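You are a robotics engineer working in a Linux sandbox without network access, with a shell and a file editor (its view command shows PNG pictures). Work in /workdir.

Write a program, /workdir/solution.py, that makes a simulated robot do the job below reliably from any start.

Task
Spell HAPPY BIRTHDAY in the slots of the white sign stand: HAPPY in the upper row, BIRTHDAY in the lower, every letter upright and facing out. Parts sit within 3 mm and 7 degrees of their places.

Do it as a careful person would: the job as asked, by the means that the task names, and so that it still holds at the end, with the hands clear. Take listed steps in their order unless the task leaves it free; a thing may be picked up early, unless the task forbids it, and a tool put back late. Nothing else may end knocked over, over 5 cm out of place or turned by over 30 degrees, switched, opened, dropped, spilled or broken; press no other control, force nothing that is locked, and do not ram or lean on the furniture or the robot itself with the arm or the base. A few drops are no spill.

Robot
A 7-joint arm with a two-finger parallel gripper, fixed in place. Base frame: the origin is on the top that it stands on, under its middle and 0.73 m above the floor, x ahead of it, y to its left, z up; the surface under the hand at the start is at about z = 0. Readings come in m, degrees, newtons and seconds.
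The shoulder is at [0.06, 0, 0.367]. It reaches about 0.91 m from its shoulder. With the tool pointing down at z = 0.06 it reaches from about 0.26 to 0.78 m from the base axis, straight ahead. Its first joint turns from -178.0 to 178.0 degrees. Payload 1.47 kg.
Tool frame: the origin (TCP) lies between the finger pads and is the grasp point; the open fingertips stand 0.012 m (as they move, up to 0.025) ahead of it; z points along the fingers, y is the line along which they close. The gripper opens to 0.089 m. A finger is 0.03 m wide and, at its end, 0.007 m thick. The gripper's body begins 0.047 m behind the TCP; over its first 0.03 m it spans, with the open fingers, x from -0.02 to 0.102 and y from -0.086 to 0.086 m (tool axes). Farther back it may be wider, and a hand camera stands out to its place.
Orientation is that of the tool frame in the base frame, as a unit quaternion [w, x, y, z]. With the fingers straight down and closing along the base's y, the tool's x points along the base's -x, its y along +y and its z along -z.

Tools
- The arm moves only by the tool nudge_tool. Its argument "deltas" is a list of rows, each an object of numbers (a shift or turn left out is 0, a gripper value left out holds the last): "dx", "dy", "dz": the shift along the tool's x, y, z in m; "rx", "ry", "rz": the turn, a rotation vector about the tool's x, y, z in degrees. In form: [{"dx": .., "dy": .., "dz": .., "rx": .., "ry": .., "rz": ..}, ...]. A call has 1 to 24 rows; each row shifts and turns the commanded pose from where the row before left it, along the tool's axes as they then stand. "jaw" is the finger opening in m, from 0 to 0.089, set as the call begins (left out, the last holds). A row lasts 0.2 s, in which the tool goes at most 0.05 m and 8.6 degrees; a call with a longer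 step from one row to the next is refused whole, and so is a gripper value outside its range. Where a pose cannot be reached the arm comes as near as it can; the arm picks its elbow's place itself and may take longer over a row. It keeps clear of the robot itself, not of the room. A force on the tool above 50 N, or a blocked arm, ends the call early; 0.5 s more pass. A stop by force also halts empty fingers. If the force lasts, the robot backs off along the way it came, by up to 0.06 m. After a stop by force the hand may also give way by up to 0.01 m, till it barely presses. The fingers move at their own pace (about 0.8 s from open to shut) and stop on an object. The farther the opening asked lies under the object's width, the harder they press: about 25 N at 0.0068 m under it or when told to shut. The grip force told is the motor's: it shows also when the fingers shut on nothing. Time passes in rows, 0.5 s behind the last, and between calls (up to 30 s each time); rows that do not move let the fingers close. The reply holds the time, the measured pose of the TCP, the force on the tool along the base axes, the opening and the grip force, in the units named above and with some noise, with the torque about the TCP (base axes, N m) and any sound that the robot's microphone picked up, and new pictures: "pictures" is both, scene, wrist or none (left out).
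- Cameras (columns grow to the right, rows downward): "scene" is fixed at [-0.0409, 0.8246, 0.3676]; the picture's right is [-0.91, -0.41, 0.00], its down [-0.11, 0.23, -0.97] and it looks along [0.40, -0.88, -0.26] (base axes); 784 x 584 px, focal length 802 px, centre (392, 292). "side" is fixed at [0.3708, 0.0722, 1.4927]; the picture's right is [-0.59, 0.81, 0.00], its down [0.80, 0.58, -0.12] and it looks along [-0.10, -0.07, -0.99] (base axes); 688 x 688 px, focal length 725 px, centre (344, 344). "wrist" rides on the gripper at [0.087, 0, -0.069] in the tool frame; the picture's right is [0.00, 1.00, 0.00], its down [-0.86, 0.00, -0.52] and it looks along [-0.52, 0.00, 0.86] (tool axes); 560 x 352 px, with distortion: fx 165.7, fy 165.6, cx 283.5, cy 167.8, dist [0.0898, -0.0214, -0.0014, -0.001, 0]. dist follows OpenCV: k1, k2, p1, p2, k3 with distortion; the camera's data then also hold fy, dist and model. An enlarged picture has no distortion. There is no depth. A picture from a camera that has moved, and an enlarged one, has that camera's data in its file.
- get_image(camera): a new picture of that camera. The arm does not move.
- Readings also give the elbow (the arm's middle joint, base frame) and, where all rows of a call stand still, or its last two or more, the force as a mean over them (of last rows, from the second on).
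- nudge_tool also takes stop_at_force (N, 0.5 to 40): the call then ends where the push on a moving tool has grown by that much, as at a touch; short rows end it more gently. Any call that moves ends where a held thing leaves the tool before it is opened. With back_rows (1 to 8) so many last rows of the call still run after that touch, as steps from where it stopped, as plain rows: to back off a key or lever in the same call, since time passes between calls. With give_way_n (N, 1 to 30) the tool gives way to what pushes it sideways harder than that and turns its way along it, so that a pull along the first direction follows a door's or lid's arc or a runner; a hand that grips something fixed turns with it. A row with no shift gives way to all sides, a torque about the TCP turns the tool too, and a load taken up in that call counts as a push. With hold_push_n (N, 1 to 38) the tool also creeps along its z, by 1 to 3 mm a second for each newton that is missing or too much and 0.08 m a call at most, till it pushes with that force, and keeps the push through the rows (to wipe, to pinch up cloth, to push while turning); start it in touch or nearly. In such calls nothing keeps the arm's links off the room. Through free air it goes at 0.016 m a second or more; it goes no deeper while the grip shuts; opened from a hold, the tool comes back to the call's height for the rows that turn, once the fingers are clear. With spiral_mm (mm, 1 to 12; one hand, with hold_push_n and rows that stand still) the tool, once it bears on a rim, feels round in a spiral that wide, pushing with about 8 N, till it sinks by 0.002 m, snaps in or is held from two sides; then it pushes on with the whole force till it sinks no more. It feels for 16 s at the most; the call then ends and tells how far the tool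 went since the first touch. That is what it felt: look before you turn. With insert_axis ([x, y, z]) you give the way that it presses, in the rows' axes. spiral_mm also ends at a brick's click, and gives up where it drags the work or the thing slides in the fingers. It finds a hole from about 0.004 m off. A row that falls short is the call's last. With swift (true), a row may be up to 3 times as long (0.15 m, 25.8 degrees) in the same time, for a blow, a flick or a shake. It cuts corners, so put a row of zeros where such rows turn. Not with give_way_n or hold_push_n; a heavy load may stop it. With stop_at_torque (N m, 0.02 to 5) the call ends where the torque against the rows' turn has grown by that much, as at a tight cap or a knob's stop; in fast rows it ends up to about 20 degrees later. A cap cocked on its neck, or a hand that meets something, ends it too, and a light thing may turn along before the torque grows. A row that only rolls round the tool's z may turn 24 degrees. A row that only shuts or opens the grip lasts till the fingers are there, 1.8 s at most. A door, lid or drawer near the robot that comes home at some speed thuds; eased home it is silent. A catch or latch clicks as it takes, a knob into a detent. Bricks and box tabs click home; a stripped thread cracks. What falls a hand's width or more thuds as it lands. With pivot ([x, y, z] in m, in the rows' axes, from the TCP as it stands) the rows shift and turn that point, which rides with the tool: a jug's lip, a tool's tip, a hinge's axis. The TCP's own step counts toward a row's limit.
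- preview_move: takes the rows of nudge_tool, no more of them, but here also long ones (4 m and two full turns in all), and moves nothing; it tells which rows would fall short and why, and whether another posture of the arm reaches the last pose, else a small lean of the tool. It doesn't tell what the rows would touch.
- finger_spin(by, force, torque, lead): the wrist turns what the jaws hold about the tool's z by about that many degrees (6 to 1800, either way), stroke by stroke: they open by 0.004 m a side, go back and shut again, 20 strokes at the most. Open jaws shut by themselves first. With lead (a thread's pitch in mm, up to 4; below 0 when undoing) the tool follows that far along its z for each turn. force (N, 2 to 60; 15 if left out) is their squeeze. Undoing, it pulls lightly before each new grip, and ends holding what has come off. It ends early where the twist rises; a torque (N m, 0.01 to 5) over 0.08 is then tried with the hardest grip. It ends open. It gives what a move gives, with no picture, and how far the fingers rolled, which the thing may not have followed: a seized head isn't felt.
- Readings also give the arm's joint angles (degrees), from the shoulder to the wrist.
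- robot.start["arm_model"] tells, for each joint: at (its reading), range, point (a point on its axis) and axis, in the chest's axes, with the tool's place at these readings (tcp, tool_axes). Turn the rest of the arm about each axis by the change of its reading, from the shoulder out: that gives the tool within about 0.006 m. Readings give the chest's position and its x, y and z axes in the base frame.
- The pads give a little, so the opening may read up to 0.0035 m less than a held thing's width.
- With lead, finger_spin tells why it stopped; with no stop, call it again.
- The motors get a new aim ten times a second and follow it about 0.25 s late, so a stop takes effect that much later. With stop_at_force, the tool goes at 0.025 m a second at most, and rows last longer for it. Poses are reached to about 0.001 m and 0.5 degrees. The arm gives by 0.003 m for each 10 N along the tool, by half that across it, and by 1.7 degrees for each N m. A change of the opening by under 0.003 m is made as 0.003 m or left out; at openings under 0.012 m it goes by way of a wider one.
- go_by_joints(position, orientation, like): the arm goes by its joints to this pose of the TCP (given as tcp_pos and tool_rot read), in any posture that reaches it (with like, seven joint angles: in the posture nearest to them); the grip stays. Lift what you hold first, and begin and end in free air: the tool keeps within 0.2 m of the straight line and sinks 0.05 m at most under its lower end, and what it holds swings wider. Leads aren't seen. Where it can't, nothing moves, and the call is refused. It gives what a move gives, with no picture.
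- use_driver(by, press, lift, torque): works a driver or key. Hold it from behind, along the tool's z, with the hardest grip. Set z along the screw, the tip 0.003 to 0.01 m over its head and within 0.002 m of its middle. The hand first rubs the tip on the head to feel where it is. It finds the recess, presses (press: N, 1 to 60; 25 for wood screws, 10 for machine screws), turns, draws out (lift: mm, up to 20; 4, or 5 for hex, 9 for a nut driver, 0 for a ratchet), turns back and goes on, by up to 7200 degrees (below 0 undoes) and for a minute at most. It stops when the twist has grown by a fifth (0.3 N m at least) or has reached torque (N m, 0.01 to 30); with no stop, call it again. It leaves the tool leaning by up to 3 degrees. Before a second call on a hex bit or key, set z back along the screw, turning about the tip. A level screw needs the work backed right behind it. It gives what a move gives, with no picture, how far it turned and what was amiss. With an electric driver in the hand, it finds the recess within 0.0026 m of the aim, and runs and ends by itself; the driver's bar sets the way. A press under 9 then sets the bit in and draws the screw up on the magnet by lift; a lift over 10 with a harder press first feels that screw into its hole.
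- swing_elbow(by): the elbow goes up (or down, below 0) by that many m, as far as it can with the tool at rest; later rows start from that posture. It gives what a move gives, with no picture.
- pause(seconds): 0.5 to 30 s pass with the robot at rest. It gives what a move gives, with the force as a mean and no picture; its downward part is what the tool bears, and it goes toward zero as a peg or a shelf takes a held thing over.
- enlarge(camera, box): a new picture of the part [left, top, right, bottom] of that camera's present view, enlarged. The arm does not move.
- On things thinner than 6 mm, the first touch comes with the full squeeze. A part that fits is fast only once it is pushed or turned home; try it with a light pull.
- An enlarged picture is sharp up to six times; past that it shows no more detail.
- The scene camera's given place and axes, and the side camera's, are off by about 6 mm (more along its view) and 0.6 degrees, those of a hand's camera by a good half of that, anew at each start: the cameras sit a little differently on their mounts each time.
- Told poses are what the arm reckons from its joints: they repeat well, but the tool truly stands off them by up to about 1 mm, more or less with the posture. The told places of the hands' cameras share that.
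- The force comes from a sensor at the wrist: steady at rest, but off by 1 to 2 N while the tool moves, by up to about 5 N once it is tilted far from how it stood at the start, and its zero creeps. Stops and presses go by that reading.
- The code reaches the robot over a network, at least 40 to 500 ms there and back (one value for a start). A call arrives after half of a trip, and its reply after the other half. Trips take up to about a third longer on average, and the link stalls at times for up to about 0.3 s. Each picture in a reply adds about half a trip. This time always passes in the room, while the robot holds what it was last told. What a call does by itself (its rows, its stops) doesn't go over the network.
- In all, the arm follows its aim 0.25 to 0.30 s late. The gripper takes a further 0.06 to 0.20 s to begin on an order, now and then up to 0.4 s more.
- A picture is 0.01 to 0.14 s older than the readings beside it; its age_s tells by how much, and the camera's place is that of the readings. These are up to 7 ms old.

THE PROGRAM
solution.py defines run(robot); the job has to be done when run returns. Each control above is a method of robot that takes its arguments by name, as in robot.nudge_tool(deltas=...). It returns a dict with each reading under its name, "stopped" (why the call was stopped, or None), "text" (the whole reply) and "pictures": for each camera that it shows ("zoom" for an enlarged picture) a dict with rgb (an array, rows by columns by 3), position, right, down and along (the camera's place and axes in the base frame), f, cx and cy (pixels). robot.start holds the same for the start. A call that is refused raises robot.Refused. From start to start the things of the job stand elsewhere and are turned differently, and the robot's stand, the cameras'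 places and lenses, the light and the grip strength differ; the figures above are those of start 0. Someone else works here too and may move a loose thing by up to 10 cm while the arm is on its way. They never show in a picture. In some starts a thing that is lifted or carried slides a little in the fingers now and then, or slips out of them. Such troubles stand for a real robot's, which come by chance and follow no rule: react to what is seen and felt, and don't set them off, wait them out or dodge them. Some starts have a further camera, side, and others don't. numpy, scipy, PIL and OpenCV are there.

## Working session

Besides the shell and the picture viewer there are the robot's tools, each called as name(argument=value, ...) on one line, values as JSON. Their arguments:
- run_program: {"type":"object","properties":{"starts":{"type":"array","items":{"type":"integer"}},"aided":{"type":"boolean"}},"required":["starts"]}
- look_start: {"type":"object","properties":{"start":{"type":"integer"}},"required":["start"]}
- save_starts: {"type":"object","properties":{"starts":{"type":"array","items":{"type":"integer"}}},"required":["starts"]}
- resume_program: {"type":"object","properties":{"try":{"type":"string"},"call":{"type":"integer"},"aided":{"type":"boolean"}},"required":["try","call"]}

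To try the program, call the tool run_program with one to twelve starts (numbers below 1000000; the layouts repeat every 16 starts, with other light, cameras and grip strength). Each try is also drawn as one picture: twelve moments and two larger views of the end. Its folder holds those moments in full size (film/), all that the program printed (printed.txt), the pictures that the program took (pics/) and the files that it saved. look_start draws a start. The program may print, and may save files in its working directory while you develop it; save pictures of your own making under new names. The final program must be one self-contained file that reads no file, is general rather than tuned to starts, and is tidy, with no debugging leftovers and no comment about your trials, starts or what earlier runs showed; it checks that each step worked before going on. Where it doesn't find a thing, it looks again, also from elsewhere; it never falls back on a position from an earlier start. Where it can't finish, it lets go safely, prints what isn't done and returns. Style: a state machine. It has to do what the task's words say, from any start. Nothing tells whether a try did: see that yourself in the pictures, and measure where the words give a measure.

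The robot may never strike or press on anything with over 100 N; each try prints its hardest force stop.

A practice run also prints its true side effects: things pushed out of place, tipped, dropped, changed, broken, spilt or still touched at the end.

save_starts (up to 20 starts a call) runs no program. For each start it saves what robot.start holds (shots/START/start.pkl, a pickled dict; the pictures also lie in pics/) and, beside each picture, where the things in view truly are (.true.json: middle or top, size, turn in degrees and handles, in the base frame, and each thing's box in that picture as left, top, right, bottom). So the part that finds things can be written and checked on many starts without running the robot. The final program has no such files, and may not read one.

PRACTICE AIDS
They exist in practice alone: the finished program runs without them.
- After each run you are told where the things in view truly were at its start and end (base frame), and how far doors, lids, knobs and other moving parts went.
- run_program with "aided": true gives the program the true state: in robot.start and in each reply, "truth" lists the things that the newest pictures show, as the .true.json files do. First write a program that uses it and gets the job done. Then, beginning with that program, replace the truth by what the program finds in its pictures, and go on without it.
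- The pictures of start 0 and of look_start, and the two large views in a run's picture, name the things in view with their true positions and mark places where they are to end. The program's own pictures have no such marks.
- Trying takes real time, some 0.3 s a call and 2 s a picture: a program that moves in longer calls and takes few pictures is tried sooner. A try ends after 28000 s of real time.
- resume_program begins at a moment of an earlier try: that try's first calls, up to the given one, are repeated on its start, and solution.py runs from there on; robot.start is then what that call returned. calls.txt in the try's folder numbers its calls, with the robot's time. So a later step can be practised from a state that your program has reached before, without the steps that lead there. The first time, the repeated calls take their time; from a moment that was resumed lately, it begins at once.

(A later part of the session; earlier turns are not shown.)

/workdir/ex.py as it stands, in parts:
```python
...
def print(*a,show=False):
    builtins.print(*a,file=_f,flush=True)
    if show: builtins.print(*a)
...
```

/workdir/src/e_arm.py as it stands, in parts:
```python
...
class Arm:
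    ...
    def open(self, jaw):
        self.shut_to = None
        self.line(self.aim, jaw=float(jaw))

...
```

run_program(starts=[36,45], aided=true)

```text
start 36: the program ran to its end; ended at 115 s after 57 calls; force stops 0; side effects: none; picture: runs/024_start36/film.png
truly, at the start (base frame, m): sign stand middle [0.219, -0.168, 0.033], turned -94.0 degrees; letter tile middle [0.31, -0.515, 0.035], turned -91.0 degrees; letter tile middle [0.265, 0.047, 0.035], turned -90.0 degrees; letter tile middle [0.375, 0.233, 0.035], turned 90.0 degrees; letter tile middle [0.42, -0.454, 0.035], turned -91.0 degrees; letter tile middle [0.311, -0.391, 0.035], turned -91.0 degrees; letter tile middle [0.419, -0.578, 0.035], turned -91.0 degrees; letter tile middle [0.265, 0.171, 0.035], turned -90.0 degrees; letter tile middle [0.375, 0.109, 0.035], turned -90.0 degrees; letter tile middle [0.265, 0.233, 0.035], turned 90.0 degrees; letter tile middle [0.375, 0.047, 0.035], turned -90.0 degrees; letter tile middle [0.42, -0.516, 0.035], turned -91.0 degrees; letter tile middle [0.309, -0.577, 0.035], turned -91.0 degrees; letter tile middle [0.375, 0.171, 0.035], turned -90.0 degrees; spare letter middle [0.421, -0.392, 0.035], turned -91.0 degrees; favour jar lid middle [0.565, -0.1, 0.081], turned 90.0 degrees
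truly, at the end (base frame, m): sign stand middle [0.219, -0.168, 0.033], turned -94.0 degrees; letter tile middle [0.31, -0.515, 0.035], turned -91.0 degrees; letter tile middle [0.265, 0.047, 0.035], turned -90.0 degrees; letter tile middle [0.375, 0.233, 0.035], turned 90.0 degrees; letter tile middle [0.42, -0.454, 0.035], turned -91.0 degrees; letter tile middle [0.311, -0.391, 0.035], turned -91.0 degrees; letter tile middle [0.631, -0.453, 0.008], turned 95.0 degrees; letter tile middle [0.265, 0.171, 0.035], turned -90.0 degrees; letter tile middle [0.375, 0.109, 0.035], turned -90.0 degrees; letter tile middle [0.265, 0.233, 0.035], turned 90.0 degrees; letter tile middle [0.375, 0.047, 0.035], turned -90.0 degrees; letter tile middle [0.42, -0.516, 0.035], turned -91.0 degrees; letter tile middle [0.309, -0.577, 0.035], turned -91.0 degrees; letter tile middle [0.375, 0.171, 0.035], turned -90.0 degrees; right letter board middle [0.39, -0.484, 0.01], turned -91.0 degrees; spare letter middle [0.31, -0.453, 0.035], turned -91.0 degrees
  !! 57 carry 0 Dropped the tile has slipped out of the fingers [ 0.44 -0.57  0.23]
CARRY: the tile has slipped out of the fingers
end 57 114.6 0 []

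start 45: the program ran to its end; ended at 130 s after 57 calls; force stops 0; side effects: none; picture: runs/024_start45/film.png
truly, at the start (base frame, m): sign stand middle [0.246, -0.123, 0.033], turned -87.0 degrees; letter tile middle [0.215, -0.461, 0.035], turned -90.0 degrees; letter tile middle [0.245, 0.106, 0.035], turned -88.0 degrees; letter tile middle [0.348, 0.296, 0.035], turned 92.0 degrees; letter tile middle [0.325, -0.399, 0.035], turned -90.0 degrees; letter tile middle [0.215, -0.337, 0.035], turned -90.0 degrees; letter tile middle [0.325, -0.523, 0.035], turned -90.0 degrees; letter tile middle [0.24, 0.23, 0.035], turned -88.0 degrees; letter tile middle [0.352, 0.172, 0.035], turned -88.0 degrees; letter tile middle [0.238, 0.292, 0.035], turned 92.0 degrees; letter tile middle [0.354, 0.11, 0.035], turned -88.0 degrees; letter tile middle [0.325, -0.461, 0.035], turned -90.0 degrees; letter tile middle [0.215, -0.523, 0.035], turned -90.0 degrees; letter tile middle [0.35, 0.234, 0.035], turned -88.0 degrees; spare letter middle [0.215, -0.399, 0.035], turned -90.0 degrees; spare letter middle [0.325, -0.337, 0.035], turned -90.0 degrees
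truly, at the end (base frame, m): sign stand middle [0.246, -0.123, 0.033], turned -87.0 degrees; letter tile middle [0.215, -0.461, 0.035], turned -90.0 degrees; letter tile middle [0.245, 0.106, 0.035], turned -88.0 degrees; letter tile middle [0.348, 0.296, 0.035], turned 92.0 degrees; letter tile middle [0.325, -0.399, 0.035], turned -90.0 degrees; letter tile middle [0.215, -0.337, 0.035], turned -90.0 degrees; letter tile middle [0.208, -0.003, 0.038], turned -87.0 degrees; letter tile middle [0.24, 0.23, 0.035], turned -88.0 degrees; letter tile middle [0.352, 0.172, 0.035], turned -88.0 degrees; letter tile middle [0.238, 0.292, 0.035], turned 92.0 degrees; letter tile middle [0.354, 0.11, 0.035], turned -88.0 degrees; letter tile middle [0.325, -0.461, 0.035], turned -90.0 degrees; letter tile middle [0.215, -0.523, 0.035], turned -90.0 degrees; letter tile middle [0.35, 0.234, 0.035], turned -88.0 degrees; spare letter middle [0.242, 0.168, 0.035], turned -88.0 degrees; left letter board middle [0.321, 0.202, 0.01], turned -88.0 degrees
end 57 129.7 1 []
```

```bash
cd /workdir && cat > ins.py <<'E'
import glob,re,sys,numpy as np,collections
np.set_printoptions(suppress=True,precision=1,linewidth=200)
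H=collections.Counter()
for f in sorted(glob.glob(sys.argv[1]+'/log.txt')):
    blocks=re.split(r'\n(?=\d+ t )',open(f).read());out=[]
    for b in blocks:
        if ' INSERT ' not in b.split('\n')[0]: continue
        n=len(re.findall(r'fit \d+ sign',b));H[n]+=1;out.append(n)
        if n>=int(sys.argv[2]):
            def E(k): return np.array([[float(x) for x in m.split()] for m in re.findall(r'fit \d+ %s.*vs truth \[(.*?)\] \d'%k,b) if len(m.split())==6])
            l,s=E('letter'),E('sign');print('   ',b.split('\n')[0].split('INSERT')[1],n,'tile',l.mean(0),'stand',s.mean(0))
    print(f.split('/')[1],out)
print(sorted(H.items()))
E
python3 ins.py 'runs/023_*' 5
```

```text
     0 [-37.  -3.   1. 159.   0.  24. -92.] 8 tile [-1.   0.1 -1.1  0.  -0.3  0.1] stand [ 1.1 -0.6  0.3  0.  -0.  -0.6]
023_start32 [8, 1, 3, 1, 3, 1, 1, 1, 1, 1, 1, 1, 1]
     0 [ 25.  -4.   1. 161.  -0.  24. -95.] 5 tile [-0.2  0.5 -0.1  0.   0.3 -0. ] stand [ 0.2  0.6  0.4 -0.1 -0.1 -0.4]
023_start33 [2, 5, 3, 1, 3, 1, 3, 3, 2, 1, 3, 3, 2, 1]
023_start34 [1, 4, 1, 1, 1, 1, 2, 1, 1, 1, 1, 3, 1]
     8 [-22. -21.   0. 166.   1.  35.  67.] 8 tile [-1.1 -0.1 -1.  -0.1  0.   0. ] stand [-0.5 -0.7  0.   0.   0.  -0.2]
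023_start35 [1, 1, 1, 2, 1, 4, 3, 3, 8, 4, 3, 3, 3]
     0 [ 23.  -9. -14. 168. 156. -25. 125.] 16 tile [ 0.8 -0.6  0.  -0.2 -0.1  0. ] stand [ 0.1 -1.   0.8 -0.1 -0.2  0.5]
     6 [-64. -10.  -1. 167.  -0.  23.  29.] 6 tile [-1.1 -0.3 -0.7 -0.2  0.2  0.1] stand [-0.1 -0.9  0.5 -0.1  0.   0.4]
023_start36 [16, 1, 2, 1, 3, 1, 1, 6, 1, 3, 1, 1, 4, 1]
023_start37 [3, 1, 1, 1, 2, 2, 2, 3, 1, 3, 1, 2, 2]
     7 [-38.  -7.  -1. 164.  -0.  23.  56.] 5 tile [ 0.7  1.  -0.3 -0.1 -0.3 -0.3] stand [ 0.9  1.1  0.5  0.   0.  -0.3]
023_start38 [3, 3, 3, 3, 1, 1, 3, 5, 1, 1, 1, 1, 1]
023_start39 [2, 1, 1, 1, 3, 3, 3, 3, 3, 3, 1, 1, 3]
023_start42 [4, 3, 3, 3, 1, 1, 3, 2, 3, 3, 3, 1, 3]
     0 [ 24.  -5.  -3. 164. 161. -25. 126.] 16 tile [ 0.4  0.6 -0.2 -0.1 -0.2  0.5] stand [ 0.1  0.6  0.2 -0.1 -0.1 -0.3]
023_start45 [16, 1, 1, 1, 2, 1, 1, 3, 1, 3, 1, 1, 1, 1]
     8 [-56. -25.  -0. 169.  -0.  36. -76.] 16 tile [-1.5  0.  -1.1  0.2 -0.  -0.3] stand [-0.3 -0.3  0.4  0.  -0.  -0. ]
023_start46 [1, 1, 3, 1, 1, 3, 1, 1, 16, 1, 1, 3, 1, 3]
     0 [ -14.    9.   16.  143.   -5.   28. -130.] 8 tile [-1.9 -0.3 -1.6 -0.2 -0.5 -0.2] stand [-0.2 -0.   0.4 -0.2 -0.2 -0.2]
     7 [ 41.  -8.  -2. 165.  -1.  23. -96.] 8 tile [-1.3 -0.2 -0.9 -0.1 -0.3 -0.1] stand [ 0.  -0.7  0.4 -0.1 -0.1 -0. ]
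     11 [  18.  -26.    0.  170.    0.   36. -118.] 10 tile [-1.7 -0.4 -1.2  0.  -0.2 -0.1] stand [-0.2 -0.4  0.4 -0.1 -0.1 -0.2]
023_start47 [8, 1, 1, 3, 1, 1, 1, 8, 3, 1, 3, 10, 3]
[(1, 81), (2, 14), (3, 49), (4, 5), (5, 2), (6, 1), (8, 4), (10, 1), (16, 3)]
```

```bash
cd /workdir && wc -l src/*.py && cat build.sh
```

```text
   91 src/a_head.py
  196 src/b_kin.py
  120 src/c_view.py
  264 src/d_fit.py
   86 src/d_read.py
  113 src/d_seek.py
  164 src/e_arm.py
  222 src/f_plan.py
  476 src/g_job.py
 1732 total
#!/bin/bash
cd /workdir; cat src/*.py "$@" > solution.py; python3 -m py_compile solution.py && wc -l solution.py
```

```bash
cd /workdir && cat src/g_job.py
```

```text
# ---------------------------------------------------------------- the job

OVERVIEW = [shift(SHOULDER[0]) @ turn(z=azimuth) @ shift(radius, 0, height) @ DOWN @ turn(y=21)
            for radius, height, azimuths in ((0.39, 0.385, (-60, -20, 20, 60)), (0.44, 0.3, (72, 36, 0, -36, -72)))
            for azimuth in azimuths]
# Where to aim, from the middle of a slot, in one go after the other.
NUDGES = np.array([(0, 0), (0.8, 0), (-0.8, 0), (0, 1), (0, -1), (0, 0), (1.5, 0), (-1.5, 0), (0.8, 1.2), (-0.8, -1.2),
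                   (0.8, -1.2), (-0.8, 1.2), (2.2, 0), (-2.2, 0), (0, 2), (0, -2)]) / 1000
# How far a tile may be from where it is thought to be: shifts and turns, to be tried one after the other.
MEASURED = [[0.0005, 0.0005, 0.0005, 1, 1, 1]]
GUESSED = [[0.002, 0.002, 0.002, 4, 4, 4]]
STANDS_ABOUT = [[0.003, 0.003, 0.0005, 0.7, 0.7, 2], [0.007, 0.007, 0.001, 2, 2, 5]]
IN_SLOT = [[0.0007, 0.0007, 0.002, 3, 2, 1.5], [0.001, 0.001, 0.006, 5, 4, 2]]
MAX_SURVEYS, MAX_SETBACKS, MAX_INSPECTIONS, MAX_STEPS = 4, 9, 4, 400


class State(enum.Enum):
    """Each state is handled by the method of Job that bears its name."""

    SURVEY = enum.auto()
    TAKE_STOCK = enum.auto()
    CHOOSE = enum.auto()
    MAKE_ROOM = enum.auto()
    PICK = enum.auto()
    CARRY = enum.auto()
    INSERT = enum.auto()
    CHECK = enum.auto()
    BACK_OFF = enum.auto()
    PUT_DOWN = enum.auto()
    SEARCH = enum.auto()
    EXAMINE = enum.auto()
    INSPECT = enum.auto()
    FINISH = enum.auto()
    DONE = enum.auto()


class Tile:
    """What is known of a tile. Unless it is located, its frame only tells where it was last."""

    def __init__(self, frame, palette, reading):
        self.frame, self.reading = frame, reading
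        self.colour = max(palette, key=lambda colour: akin(np.array(palette), colour).sum())
        self.place = None
        self.located, self.seated = True, False
        self.setbacks, self.put_downs, self.tried = 0, 0, []
        self.set_aside = []

    @property
    def letter(self):
        return SLOTS[self.place][0]

    def rank(self):
        """First come lost and hemmed-in tiles, then the lower row, which the upper would block. Hard ones wait."""
        put_off = self.setbacks // 4
        return self.located or put_off > 0, not self.set_aside, SEATS[self.place][2, 3], put_off, self.place

    def lose(self, near_to):
        self.frame, self.located, self.seated = near_to, False, False


class Job:
    def __init__(self, robot):
        self.arm = Arm(robot)
        self.stand, self.boards, self.tiles = None, [], []
        self.overview, self.clutter = [], None
        self.tile, self.hold, self.spots = None, None, []
        self.rounds = collections.Counter()

    def run(self):
        state = State.SURVEY
        while state is not State.DONE:
            self.rounds[state] += 1
            if sum(self.rounds.values()) > MAX_STEPS:
                state = State.FINISH
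            try:
                state = getattr(self, state.name.lower())()
            except (Setback, self.arm.robot.Refused) as setback:
                print(f"{state.name}: {setback}")
                if isinstance(setback, Dropped):
                    self.tile.lose(self.arm.tool @ self.hold)
                state = State.DONE if state is State.FINISH else State.BACK_OFF

    # ------------------------------------------------------------ what is known

    def things(self, *but):
        """Boxes that fill all known things but the given tiles."""
        return [*ROBOT_BOXES, *self.furnishings(*but)]

    def furnishings(self, *but):
        return [*placed(self.stand, STAND_BOXES), *(box for board in self.boards for box in placed(board, BOARD_BOXES)),
                *((tile.frame, TILE) for tile in self.tiles if tile.located and tile not in but)]

    def seat(self, tile):
        return self.stand @ SEATS[tile.place]

    def stand_model(self):
        return StandModel([SEATS[tile.place] for tile in self.tiles if tile.seated])

    def planner(self, tile, movable=()):
        return Planner(self.things(tile, *movable), self.clutter, self.boards, tile.tried,
                       [other.frame for other in movable])

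    def must_wait(self, tile):
        """Whether the tile is to be kept out of the way of another that has yet to be gripped."""
        return any(tile in other.set_aside for other in self.tiles if other.setbacks < MAX_SETBACKS)

    def move_stand(self, frame):
        self.stand = pose((*frame[:2, 3], 0), (0, 0, heading(frame)))
        for tile in self.tiles:
            if tile.seated:
                tile.frame = self.seat(tile)

    def refit(self, views, tile, frame, spreads):
        """Fit a tile near a pose: its frame there, and the share of its edges that the views bear out."""
        boxes = grown(self.things(tile), 0.0003)
        model = BlockModel([tile.colour, *palette_at(views, frame, boxes)[:3]])
        best, most = frame, 0.0
        for spread in spreads:
            found, support, _ = fit(views, model, frame, spread, boxes)
            if support > most + 0.04:
                best, most = found, support
            if most > 0.85:
                break
        return best, most

    def recognise(self, views, tile, frame, turns):
        """The pose that its letter gives the tile, or None if what the views show at this pose is another thing."""
        boxes = grown(self.things(tile), 0.0003)
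        reading = read_tile(views, frame, boxes, turns)
        score, frame = reading[tile.letter]
        reads = score > -0.15 and lead(reading, tile.letter) > -0.1
        return frame if reads and any(akin(colour, tile.colour) > 0.3
                                      for colour in palette_at(views, frame, boxes)) else None

    # ------------------------------------------------------------ looking

    def look_over(self, tools):
        return [self.arm.look() for tool in tools if self.arm.visit([[tool]], like=np.zeros(7))]

    def look_around(self, middle, azimuths, distance, height, points):
        """Enlarged views of the points from several sides of a place on the table."""
        return [self.arm.look(points) for azimuth in azimuths
                if self.arm.visit([*vantages(middle, azimuth, distance, height, (8,), (0, 30, -30)),
                                   *vantages(middle, azimuth, 0.06, height)])]

    def look_at_stand(self, frame):
        boxes = [*STAND_BOXES, *((SEATS[tile.place], TILE) for tile in self.tiles if tile.seated)]
        return self.look_around(frame, (0, 90, 180, 270), 0.15, 0.21, bounds(placed(frame, boxes), 0.01))

    def find_stand(self, views):
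        """Look at the likely places from four sides. The first success also tells how the camera sits."""
        mount_spread = [0.002, 0.002, 0.003, 0.4, 0.4, 0.4] if self.stand is None else [0] * 6
        for score, frame in stand_candidates(views):
            close = self.look_at_stand(frame) if score > 0.2 else []
            if len(close) >= 2:
                frame, support, change = fit(close, self.stand_model(), frame, [0.005, 0.005, 0, 0, 0, 2],
                                             mount_spread=mount_spread)
                if support > 0.55:
                    self.arm.mount = self.arm.mount @ change
                    for view in views:
                        view.mount = self.arm.mount
                    self.move_stand(frame)
                    return True
        return False

    def read_board(self, board, slant):
        """Look at a board from both sides; keep it and its tiles if it holds any."""
        views = [self.arm.look(bounds([(board @ rack @ shift(z=0.02), half + 0.004 + [0, 0, 0.022])], 0.005))
                 for azimuth in (slant - 90, slant + 90)
                 if self.arm.visit(vantages(board, azimuth, 0.17, 0.2, (15, 0), (0, 25, -25, 70, -70)))
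                 for rack, half in RACKS]
        found = {}
        for spread in (0.006, 0.003):
            for i, pocket in enumerate(POCKETS):
                boxes = placed(board, RACKS + [(other, TILE + spread / 2) for other in POCKETS if other is not pocket])
                palette = palette_at(views, board @ pocket, boxes)[:3]
                if palette and i not in found:
                    frame, support, _ = fit(views, BlockModel(palette), board @ pocket,
                                            [spread, spread, 0.002, 1.5, 1.5, 3], boxes)
                    reading = read_tile(views, frame, boxes, SYMMETRIES[:2])
                    if support > 0.5 and max(score for score, _ in reading.values()) > 0.1:
                        found[i] = Tile(frame, palette_at(views, frame, boxes)[:3] or palette, reading)
            if len(found) < 3:
                return
            board = overlay(np.array([POCKETS[i][:3, 3] for i in found]),
                            np.array([tile.frame[:3, 3] for tile in found.values()]))
        self.boards.append(board)
        self.tiles += found.values()

    def assign(self):
        """Give each place the tile that reads most like its letter; tell whether all places have one."""
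        if not self.tiles:
            return False
        leads = np.array([[lead(tile.reading, letter) for tile in self.tiles] for letter, _ in SLOTS])
        for place, i in zip(*linear_sum_assignment(-np.maximum(leads, -0.05))):
            if leads[place, i] > -0.02:
                self.tiles[i].place, self.tiles[i].frame = place, self.tiles[i].reading[SLOTS[place][0]][1]
        return sum(tile.place is not None for tile in self.tiles) == len(SLOTS)

    def follow_boards(self, views):
        """Where a board has been moved, take note of its new place and that of the tiles on it."""
        found = [frame @ turn(z=flip) for score, frame in board_candidates(views) if score > 0.2 for flip in (0, 180)]
        for i, board in enumerate(self.boards):
            now = at_height(next((frame for frame in found if near(frame, board, 0.15, 60)), board), board[2, 3])
            if not near(now, board, 0.012, 5):
                self.boards[i] = now
                for tile in self.tiles:
                    if any(near(tile.frame, board @ pocket, 0.012, 181) for pocket in POCKETS):
                        tile.frame = now @ inv(board) @ tile.frame

    def look_again(self):
        """Take the overview anew and see whether the stand, the boards or other things have been moved."""
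        views = self.look_over([view.tool for view in self.overview])
        if views:
            self.find_stand(views)
            self.follow_boards(views)
            self.clutter = clutter_map(views, self.things())
        return views

    def measure_hold(self):
        """See how the tile sits in the fingers, between whose faces it may have slid and turned."""
        arm, across = self.arm, np.abs(self.hold[1, :3]) > 0.7
        spreads = [[*np.where(across, 0.0007, slide), *np.where(across, twist, 0.5)]
                   for slide, twist in ((0.001, 1.5), (0.004, 4), (0.008, 15))]
        held = arm.tool @ self.hold
        held, support = self.refit([arm.look(bounds([(held, TILE)], 0.012))], self.tile, held, spreads)
        if support > 0.45:
            self.hold = inv(arm.tool) @ held
        return support > 0.45

    def sight_slot(self):
        """The frame of the held tile's slot as it is seen from here, or None."""
        slot = SLOTS[self.tile.place][1]
        view = self.arm.look(bounds([(self.stand @ slot, np.array([0.06, 0.05, 0]))]))
        for off, twist in ((0.0015, 0.4), (0.008, 3)):
            stand, support, _ = fit([view], self.stand_model(), self.stand, [off, off, 0.001, 0.15, 0.15, twist],
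                                    [(self.arm.tool @ self.hold, TILE + 0.001)])
            if support > 0.6:
                self.move_stand(stand)
                return stand @ slot
        return None

    def sits_well(self, views, tile):
        frame, support = self.refit(views, tile, tile.frame, IN_SLOT)
        return support > 0.45 and near(frame, tile.frame, 0.0028, 5.5)

    # ------------------------------------------------------------ the states

    def survey(self):
        """Look over the table, each time from other places, and find the stand."""
        if self.rounds[State.SURVEY] > MAX_SURVEYS:
            return State.FINISH
        aside = turn(z=(0, 12, -12)[(self.rounds[State.SURVEY] - 1) % 3])
        self.overview = self.look_over([aside @ tool for tool in OVERVIEW])
        return State.TAKE_STOCK if self.overview and self.find_stand(self.overview) else State.SURVEY

    def take_stock(self):
        """Find the boards and read their tiles."""
        self.boards, self.tiles = [], []
        for score, board in board_candidates(self.overview):
            if len(self.boards) < 2 and score > 0.2:
                self.read_board(board, slant=(0, 20, -20)[(self.rounds[State.TAKE_STOCK] - 1) % 3])
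        self.clutter = clutter_map(self.overview, self.things())
        return State.CHOOSE if self.assign() or self.rounds[State.SURVEY] == MAX_SURVEYS else State.SURVEY

    def choose(self):
        """Choose the tile to deal with next."""
        waiting = [tile for tile in self.tiles if tile.place is not None and not tile.seated
                   and tile.setbacks < MAX_SETBACKS and not (tile.located and self.must_wait(tile))]
        if not waiting:
            return State.INSPECT
        self.tile = min(waiting, key=Tile.rank)
        if self.tile.located:
            return State.PICK
        self.spots = [self.tile.frame]
        return State.SEARCH if self.tile.frame[2, 3] > 0.11 else State.EXAMINE

    def make_room(self):
        """Choose a letter to set aside so that the fingers can get at a tile that is hemmed in."""
        stuck = self.tile
        movable = [tile for tile in self.tiles
                   if tile.located and tile.place is not None and tile is not stuck and tile.setbacks < MAX_SETBACKS
                   and near(tile.frame, stuck.frame, 0.12, 181)
                   and self.planner(tile).righting_take(tile.frame, to_stand=True)[1] is not None]
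        _, take = self.planner(stuck, movable).righting_take(stuck.frame)
        for tile in movable:
            if take is not None and hinders(tile.frame, take):
                stuck.set_aside.append(tile)
                self.tile = tile
                return State.PICK
        stuck.setbacks += 3
        raise Setback(f"there is no room to grip the {stuck.letter}")

    def pick(self):
        """Take the tile: so that it can go into its slot, or else so that it can be stood up."""
        arm, tile = self.arm, self.tile
        planner, upright = self.planner(tile), lean(tile.frame) < 30
        direct = planner.direct_take(tile.frame, self.seat(tile)) if upright and not self.must_wait(tile) else None
        take = direct or planner.righting_take(tile.frame)[1]
        if take is None:
            return State.MAKE_ROOM
        tile.tried.append(take.tool)
        arm.approach(take.tool, take.rise, jaw=take.jaw)
        views = [arm.look(bounds([(tile.frame, TILE)], 0.025))]
        frame, support = self.refit(views, tile, tile.frame, STANDS_ABOUT if upright else MEASURED)
        if support < 0.45 or self.recognise(views, tile, frame, SYMMETRIES[:1]) is None:
            tile.setbacks += 1
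            tile.lose(tile.frame)
            arm.withdraw()
            return State.SEARCH
        tool = frame @ inv(tile.frame) @ take.tool
        width = width_in(inv(take.gripped) @ take.tool)
        tile.lose(frame)
        arm.descend(tool, take.rise)
        if not arm.grab(width, width if direct else take.jaw - JAW_PLAY):
            arm.open(take.jaw)
            raise Setback(f"the {tile.letter} was not gripped")
        by_corners = arm.jaw > width + 0.002
        self.hold = inv(tool) @ frame if by_corners else inv(take.tool) @ take.gripped
        if not arm.withdraw():
            raise Setback(f"the {tile.letter} was not lifted")
        tile.set_aside = []
        return State.CARRY if direct else State.PUT_DOWN

    def carry(self):
        seat = self.seat(self.tile)
        self.arm.approach(seat @ inv(self.hold), seat[:3, 2] * PLACE_RISE)
        return State.INSERT

    def insert(self):
        """Lower the tile gently into its slot; where it meets the rim, lift it, look and aim a little to the side."""
        arm, tile = self.arm, self.tile
        for nudge in NUDGES:
            if not self.measure_hold():
                raise Setback(f"the {tile.letter} has slid out of true in the fingers")
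            slot = self.sight_slot()
            if slot is None:
                arm.withdraw()
                believed = self.stand
                self.look_again()
                if near(believed, self.stand, 0.005, 2):
                    raise Setback("the slot is not seen")
                return State.CARRY
            if self.planner(tile).gap(self.seat(tile) @ inv(self.hold), 2 * TILE[1]) < 0.0005:
                raise Setback(f"the {tile.letter} has slid too far in the fingers")
            hover, above, entered, home = (slot @ shift(*nudge, TILE[2] - depth) @ inv(self.hold)
                                           for depth in (SLOT_DEPTH - PLACE_RISE, -0.003, 0.005, SLOT_DEPTH - 0.0005))
            arm.way_out[0] = hover
            if arm.line(hover, above, step=0.012, stop_at_force=5):
                arm.line(entered, step=0.001, stop_at_force=3)
                if not arm.stopped:
                    arm.line(home, step=0.0015, stop_at_force=4)
            depth = -apply(inv(slot) @ arm.tool @ self.hold, [0, 0, -TILE[2]])[2]
            if depth > (0.0065 if arm.stopped else 0.003):
                arm.release()
                tile.frame, tile.located, tile.seated = self.seat(tile), True, True
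                arm.line(hover, step=0.015)
                return State.CHECK
            arm.line(hover, step=0.015)
        raise Setback(f"the {tile.letter} does not go into its slot")

    def check(self):
        tile = self.tile
        views = [self.arm.look(bounds([(tile.frame, TILE)], 0.025))]
        self.arm.withdraw()
        if not self.sits_well(views, tile):
            tile.setbacks += 1
            tile.lose(tile.frame)
        return State.CHOOSE

    def back_off(self):
        """After a setback: get the hand clear, and get rid of a held tile so that it can be taken anew."""
        arm, tile = self.arm, self.tile
        if tile is None:
            return State.SURVEY
        tile.setbacks += 1
        if arm.holding and tile.setbacks > MAX_SETBACKS:
            tile.lose(arm.let_go() @ self.hold)
        arm.withdraw()
        return State.PUT_DOWN if arm.holding else State.CHOOSE

    def put_down(self):
        """Put the held tile on a free part of a mat, upright if the grip allows it."""
        arm, tile = self.arm, self.tile
        self.measure_hold()
        _, rest = self.planner(tile).best_rest(inv(self.hold))
        if rest is None:
            raise Setback(f"there is no place to put the {tile.letter} down")
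        tile.tried.append(rest @ inv(self.hold))
        arm.approach(rest @ inv(self.hold), [0, 0, PICK_RISE])
        self.measure_hold()
        tool = rest @ inv(self.hold)
        arm.way_out[0] = shift(z=PICK_RISE) @ tool
        if arm.line(arm.way_out[0], shift(z=0.007) @ tool, step=0.01, stop_at_force=4):
            arm.line(shift(z=-0.006) @ tool, step=0.0007, stop_at_force=2.5)
        arm.release()
        tile.lose(rest)
        arm.withdraw()
        tile.put_downs += 1
        tile.setbacks += tile.put_downs > 3
        return State.CHOOSE

    def search(self):
        """List the places at which the overview shows something new in the lost tile's colour."""
        tile = self.tile
        self.arm.open(JAW_MAX)
        views = self.look_again()
        known = [(other.frame, TILE + 0.003) for other in self.tiles if other.located]
        pockets = [(board @ pocket, TILE + 0.003) for board in self.boards for pocket in POCKETS]
        signs = [akin(view.image, tile.colour) * (1 - cover(view, known)) * (1 - 0.75 * cover(view, pockets))
                 * novelty(view, min(self.overview, key=lambda before: apart(before.tool, view.tool)))
                 for view in views]
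        found = tile_candidates(views, signs, relief(self.furnishings()), tile.frame, 4) if views else []
        self.spots = [spot for score, spot in sorted([*found, (0.12, tile.frame)], key=first)[::-1] if score > 0.02]
        return State.EXAMINE

    def examine(self):
        """Look at the next likely spot from all sides, and if the tile is there find out how it lies."""
        tile = self.tile
        if not self.spots:
            tile.setbacks += 1
            return State.SEARCH if tile.setbacks < MAX_SETBACKS else State.CHOOSE
        spot, heights = shift(*self.spots.pop(0)[:2, 3]), relief(self.furnishings())
        top = lookup(heights, cells(bounds([(spot, TILE)], 0.015))).max() + 2 * TILE[2]
        outward = np.degrees(np.arctan2(*(spot[:2, 3] - SHOULDER[:2])[::-1]))
        views = self.look_around(spot, outward + np.arange(45, 360, 90), 0.13, 0.17,
                                 bounds([(spot @ shift(z=top / 2), np.array([0.055, 0.055, top / 2]))]))
        poses = [frame for frame in likely_poses(views, spot, tile.colour, heights)
                 if not any(other.located and near(other.frame, frame, 0.011, 181) for other in self.tiles)]
        frame, support = self.refit(views, tile, poses[0], GUESSED) if poses else (None, 0)
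        if support < 0.45:
            return State.EXAMINE
        telling = frame[:2, 2 if 45 < lean(frame) < 135 else 1]
        views += self.look_around(shift(*frame[:2, 3]), np.degrees(np.arctan2(*telling[::-1])) + np.array([0, 180]),
                                  0.16, 0.16, bounds([(frame, TILE)], 0.015))
        frame, support = self.refit(views, tile, frame, GUESSED)
        frame = self.recognise(views, tile, frame, SYMMETRIES)
        if support < 0.45 or frame is None:
            return State.EXAMINE
        tile.located, tile.seated = True, near(frame, self.seat(tile), 0.003, 6)
        tile.frame = self.seat(tile) if tile.seated else frame
        return State.CHOOSE

    def inspect(self):
        """See that every letter still sits in its slot."""
        seated = [tile for tile in self.tiles if tile.seated]
        if not seated or self.rounds[State.INSPECT] > MAX_INSPECTIONS:
            return State.FINISH
        views = self.look_at_stand(self.stand)
        stand, support, _ = fit(views, self.stand_model(), self.stand, [0.002, 0.002, 0, 0, 0, 0.7])
        if support < 0.5:
            self.look_again()
            return State.INSPECT
        self.move_stand(stand)
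        doubtful = [tile for tile in seated if not self.sits_well(views, tile)]
        for tile in doubtful:
            tile.lose(tile.frame)
        return State.CHOOSE if doubtful else State.FINISH

    def finish(self):
        """Tell what is not done, and leave the hand empty and clear."""
        filled = {tile.place for tile in self.tiles if tile.seated}
        for place, (letter, _) in enumerate(SLOTS):
            if place not in filled:
                word, index = ("BIRTHDAY", place) if place < 8 else ("HAPPY", place - 8)
                print(f"Not done: the {letter}, letter {index + 1} of {word}, is not known to be in its slot.")
        if self.arm.holding:
            self.arm.let_go()
        self.arm.withdraw()
        return State.DONE


def run(robot):
    Job(robot).run()
```

```bash
cd /workdir && cat src/a_head.py src/c_view.py src/e_arm.py
```

```text
"""Spell HAPPY BIRTHDAY in the sign stand with the letter tiles from the two boards.

All lengths are in metres and all angles in degrees. A pose is a 4 x 4 matrix in the base frame.
The frames of tile, board and stand have z up, x along the reading direction and the front at -y.
"""
import collections
import enum
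import functools
import itertools

import cv2
import numpy as np
from scipy.ndimage import gaussian_filter1d
from scipy.optimize import linear_sum_assignment
from scipy.spatial.transform import Rotation

# ---------------------------------------------------------------- poses


def pose(position=(0, 0, 0), turn=(0, 0, 0)):
    """The pose at `position`, turned by the rotation vector `turn`."""
    result = np.eye(4)
    result[:3, :3] = Rotation.from_rotvec(turn, degrees=True).as_matrix()
    result[:3, 3] = position
    return result


def shift(x=0.0, y=0.0, z=0.0):
    return pose((x, y, z))


def turn(x=0.0, y=0.0, z=0.0):
    return pose(turn=(x, y, z))


def inv(frame):
    return np.linalg.inv(frame)


def apply(frame, points):
    return np.asarray(points, float) @ frame[:3, :3].T + frame[:3, 3]


def rotation_of(frame):
    return Rotation.from_matrix(frame[:3, :3]).as_rotvec(degrees=True)


def heading(frame):
    return np.degrees(np.arctan2(frame[1, 0], frame[0, 0]))


def lean(frame):
    """How far the frame's z is from pointing up."""
    return np.degrees(np.arccos(np.clip(frame[2, 2], -1, 1)))


def apart(one, other):
    """Distance and angle between two poses."""
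    step = inv(one) @ other
    return np.linalg.norm(step[:3, 3]), np.linalg.norm(rotation_of(step))


def near(one, other, distance, angle):
    return all(np.less(apart(one, other), (distance, angle)))


def at_height(frame, z):
    return shift(z=z - frame[2, 3]) @ frame


def unit(vectors):
    return vectors / np.maximum(np.linalg.norm(vectors, axis=-1, keepdims=True), 1e-12)


def overlay(points, onto):
    """The level shift and turn that lays points best on others."""
    one, other = (each[:, 0] + 1j * each[:, 1] for each in (points, onto))
    angle = np.angle(np.vdot(one - one.mean(), other - other.mean()), deg=True)
    return shift(*onto.mean(0)) @ turn(z=angle) @ shift(*-points.mean(0))


def corners(half):
    return np.array(list(itertools.product((-1, 1), repeat=3))) * half


def first(entry):
    return entry[0]


DOWN = turn(x=180)



# ---------------------------------------------------------------- pictures

TIP_OPEN, TIP_SHUT, JAW_MAX = 0.012, 0.025, 0.089
# A finger's thickness between two distances from its tip.
FINGER = [(0.008, 0, 0.02), (0.012, 0.02, 0.038), (0.028, 0.038, 0.05), (0.046, 0.05, 0.09)]
WORK_AREA = np.array([[0.05, -0.88], [0.9, 0.88]])
CELL = 0.0025
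ROBOT_BOXES = [(shift(0, 0.0375, 0.075), np.array([0.14, 0.175, 0.019])),
               (shift(0, 0.0375, 0.03), np.array([0.115, 0.15, 0.03])),
               (shift(0, 0, 0.25), np.array([0.07, 0.07, 0.25]))]


def camera_pose(picture):
    result = shift(*picture["position"])
    result[:3, :3] = Rotation.from_matrix(np.array([picture[k] for k in ("right", "down", "along")]).T).as_matrix()
    return result


def tip_reach(jaw):
    """How far the fingertips stand ahead of the TCP."""
    return TIP_SHUT - (TIP_SHUT - TIP_OPEN) * (jaw / JAW_MAX) ** 2.5


def gripper_boxes(jaw):
    """Boxes (pose in the tool frame, half size) that fill the gripper's body, fingers and finger links."""
    tip, boxes = tip_reach(jaw), [(shift(z=-0.1), np.array([0.036, 0.055, 0.054]))]
    for side, (thick, front, back) in itertools.product((1, -1), FINGER):
        middle = shift(y=side * (jaw + thick) / 2, z=tip - (front + back) / 2)
        boxes.append((middle, np.array([0.015, thick / 2, (back - front) / 2])))
    return boxes


def grown(boxes, by):
    return [(frame, half + by) for frame, half in boxes]


def placed(frame, boxes):
    return [(frame @ middle, half) for middle, half in boxes]


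def hidden(eye, points, boxes):
    """Which points are hidden from the eye by any of the boxes."""
    result = np.zeros(len(points), bool)
    for frame, half in boxes:
        back = inv(frame)
        origin = apply(back, eye)
        ray = apply(back, points) - origin
        ray[np.abs(ray) < 1e-9] = 1e-9
        one, other = (-half - origin) / ray, (half - origin) / ray
        enter, leave = np.minimum(one, other).max(1), np.maximum(one, other).min(1)
        result |= (enter < leave) & (enter < 1) & (leave > 0)
    return result


def lookup(image, pixels):
    """Interpolate an image at an array of pixel positions."""
    flat = (pixels.reshape(-1, 2) - 0.5).astype(np.float32)
    grid = np.pad(flat, ((0, -len(flat) % 256 + 256), (0, 0))).reshape(-1, 256, 2)
    values = cv2.remap(image, grid, None, cv2.INTER_LINEAR, borderMode=cv2.BORDER_REPLICATE)
    return values.reshape(-1, *image.shape[2:])[:len(flat)].reshape(*pixels.shape[:-1], *image.shape[2:])


class View:
    """An undistorted picture of the wrist camera, with the hand's pose when it was taken."""

    def __init__(self, picture, tool, mount, jaw):
        self.image = cv2.GaussianBlur(picture["rgb"].astype(np.float32), (0, 0), 0.7)
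        self.size = np.array(self.image.shape[1::-1])
        self.focal, self.centre = picture["f"], np.array([picture["cx"], picture["cy"]])
        self.tool, self.mount, self.jaw = tool, mount, jaw

    @property
    def camera(self):
        return self.tool @ self.mount

    @property
    def eye(self):
        return self.camera[:3, 3]

    def project(self, points):
        local = apply(inv(self.camera), points)
        return self.centre + self.focal * local[..., :2] / np.maximum(local[..., 2:], 1e-4)

    def shows(self, points, boxes=(), border=3):
        """Which points lie in the picture, behind neither the gripper nor any of the boxes."""
        pixels = self.project(points)
        inside = ((pixels > border) & (pixels < self.size - border)).all(-1)
        gripper = placed(self.tool, grown(gripper_boxes(self.jaw), 0.002))
        inside[inside] = ~hidden(self.eye, points[inside], [*gripper, *boxes])
        return inside

    def colours(self, points):
        return lookup(self.image, self.project(points))


def table_grid(z):
    xs, ys = (np.arange(low, high, CELL) for low, high in WORK_AREA.T)
    return np.stack(np.broadcast_arrays(xs[:, None], ys, z), -1)


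def top_views(views, z):
    """Each view laid on the plane at height z, with the table's colour as (1, 1, 1), and how sharp it is there."""
    grid = table_grid(z)
    pictures, weights = [], []
    for view in views:
        weight = view.shows(grid, ROBOT_BOXES) * (view.focal * (view.eye[2] - z)
                                                  / ((grid - view.eye) ** 2).sum(-1)) ** 3
        picture = view.colours(grid)
        sample = picture[::4, ::4][weight[::4, ::4] > 0.15 * weight.max()]
        warm = sample[sample[:, 0] > 1.25 * sample[:, 2]]
        pictures.append(picture / np.median(warm if len(warm) > 50 else sample, axis=0))
        weights.append(weight)
    return np.array(pictures), np.array(weights)


def mosaic(views, z):
    pictures, weights = top_views(views, z)
    return (((pictures * weights[..., None]).sum(0) + 1) / (weights.sum(0)[..., None] + 1)).astype(np.float32)


# ---------------------------------------------------------------- moving

TRAVEL_Z = 0.19
SQUEEZE, JAW_PLAY = 0.008, 0.01


class Setback(Exception):
    """A step did not work out."""


class Dropped(Setback):
    """The tile has left the fingers."""


class Arm:
    """Keeps track of the arm's state and turns poses into calls."""

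    def __init__(self, robot):
        self.robot = robot
        self.shut_to = None
        self.way_out = []
        self.note(robot.start)
        self.aim = self.tool
        self.lens = robot.start["pictures"]["wrist"]
        self.mount = inv(self.tool) @ camera_pose(self.lens)

    def note(self, reply):
        self.tool = shift(*reply["tcp_pos"])
        self.tool[:3, :3] = Rotation.from_quat(np.roll(reply["tool_rot"], -1)).as_matrix()
        self.joints = np.array(reply["joint angles"], float)
        self.jaw, self.stopped = reply["grip_width"], reply.get("stopped")
        if self.holding and self.jaw < self.shut_to + 0.002:
            self.shut_to, self.aim = None, self.tool
            raise Dropped("the tile has slipped out of the fingers")

    @property
    def holding(self):
        return self.shut_to is not None

    def arrived(self, target):
        """Whether the last move ended at its target; if not, the next one starts from where the tool is."""
        reached = not self.stopped and near(self.tool, target, 0.002, 1.5)
        self.aim = target if reached else self.tool
        return reached

    def rows(self, targets, step):
        rows, now = [], self.aim
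        for target in targets:
            distance, angle = apart(now, target)
            count = int(np.ceil(max(distance / step, angle / min(8.0, 400 * step), 1)))
            travel, spin = (target[:3, 3] - now[:3, 3]) / count, rotation_of(inv(now) @ target) / count
            for _ in range(count):
                along = now[:3, :3].T @ travel
                rows.append(dict(zip(("dx", "dy", "dz", "rx", "ry", "rz"), map(float, [*along, *spin]))))
                now = now @ pose(along, spin)
        return rows

    def line(self, *targets, step=0.02, **options):
        """Move straight through the poses; tell whether the last one was reached."""
        rows = self.rows(targets, step)
        for done in range(0, len(rows), 24):
            self.note(self.robot.nudge_tool(deltas=rows[done:done + 24], **options))
            if self.stopped:
                break
        return self.arrived(targets[-1])

    def open(self, jaw):
        self.shut_to = None
        self.line(self.aim, jaw=float(jaw))

    def grab(self, width, widest):
        """Shut the fingers; tell whether they hold something with a width in about this range."""
        self.line(self.aim, jaw=float(width - SQUEEZE))
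        if width - 0.0055 < self.jaw < widest + 0.002:
            self.shut_to = width - SQUEEZE
        return self.holding

    def release(self):
        self.open(min(self.jaw + JAW_PLAY, JAW_MAX))

    def jump(self, target, like, splits=4):
        """Go by the joints to a pose; a way that is refused or swings wide is taken in halves."""
        if splits == 0 or bow(self.joints, like) < 0.14:
            quaternion = np.roll(Rotation.from_matrix(target[:3, :3]).as_quat(), 1)
            try:
                self.note(self.robot.go_by_joints(position=target[:3, 3].tolist(), orientation=quaternion.tolist(),
                                                  like=like.tolist()))
                return self.arrived(target)
            except self.robot.Refused:
                if splits == 0:
                    return False
        middle = (self.joints + like) / 2
        return self.jump(tool_at(middle), middle, splits - 1) and self.jump(target, like, splits - 1)

    def travel(self, target, like):
        """Go by the joints to a pose, in the given posture; tell whether it was reached."""
        stops = [self.joints, *turning_stops(self.joints, like), like]
        legs = [route(start, end) for start, end in zip(stops, stops[1:])]
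        if any(leg is None for leg in legs):
            return False
        way = [joints for leg in legs for joints in leg]
        return all(self.jump(tool_at(joints), joints) for joints in way[:-1]) and self.jump(target, like)

    def visit(self, paths, like=None):
        """Travel to the first pose of whichever path suits the arm best, and return that path or None."""
        options = []
        for rank, path in enumerate(paths):
            costs, starts = plan(path)
            costs = costs + 4 * rank + 0.06 * np.abs(starts - (self.joints if like is None else like)).max(1)
            options += [(costs[i], starts[i], path) for i in np.argsort(costs)[:12:4]]
            if any(option[0] < 45 + 4 * rank for option in options):
                break
        for _, joints, path in sorted(options, key=first)[:6]:
            if self.travel(path[0], joints):
                return path
        return None

    def approach(self, tool, rise, **options):
        """Go to the hover that lies by `rise` above a pose, and keep the way back in mind."""
        path = self.visit(approaches(tool, rise))
        if path is None:
            raise Setback("the arm cannot get there")
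        self.way_out = path[1::-1]
        if not self.line(path[1], step=0.015, **options):
            raise Setback("the way down is blocked")

    def descend(self, tool, rise):
        """Go down gently from the hover to a pose; a touch just short of it will do."""
        self.way_out[0] = shift(*rise) @ tool
        if not self.line(self.way_out[0], tool, step=0.01, stop_at_force=6):
            if not near(self.tool, tool, 0.003, 3):
                raise Setback("the fingers cannot get down to the tile")
            self.line(shift(z=0.001) @ self.aim)

    def withdraw(self):
        """Go back up by the way that the hand came down; tell whether it is up."""
        way = [tool for tool in self.way_out if tool[2, 3] > self.tool[2, 3] + 0.001]
        if way and not self.line(*way):
            self.line(at_height(self.aim, way[-1][2, 3]))
        self.way_out = []
        return self.tool[2, 3] > CLEAR_Z

    def let_go(self):
        """Lower a held tile until it touches something, and release it; return the tool's pose there."""
        self.way_out = [at_height(self.aim, max(self.aim[2, 3], TRAVEL_Z))]
        self.line(at_height(self.aim, 0.02), step=0.005, stop_at_force=3)
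        self.release()
        return self.tool

    def look(self, points=None):
        """A view from the wrist camera, enlarged to hold the given points."""
        size = np.array(self.lens["rgb"].shape[1::-1])
        box = np.array([[0, 0], size], float)
        if points is not None:
            local = apply(inv(self.tool @ self.mount), points)
            flat = local[:, :2] / np.maximum(local[:, 2:], 0.01)
            square = np.minimum((flat ** 2).sum(1, keepdims=True), 3)
            k1, k2 = self.lens["dist"][:2]
            pixels = flat * (1 + k1 * square + k2 * square ** 2) * self.lens["f"] + [self.lens["cx"], self.lens["cy"]]
            box = np.array([np.clip(pixels.min(0), 0, size - 40), np.clip(pixels.max(0), 40, size)])
        picture = self.robot.enlarge(camera="wrist", box=box.ravel().tolist())["pictures"]["zoom"]
        return View(picture, self.tool, self.mount, self.jaw)
```

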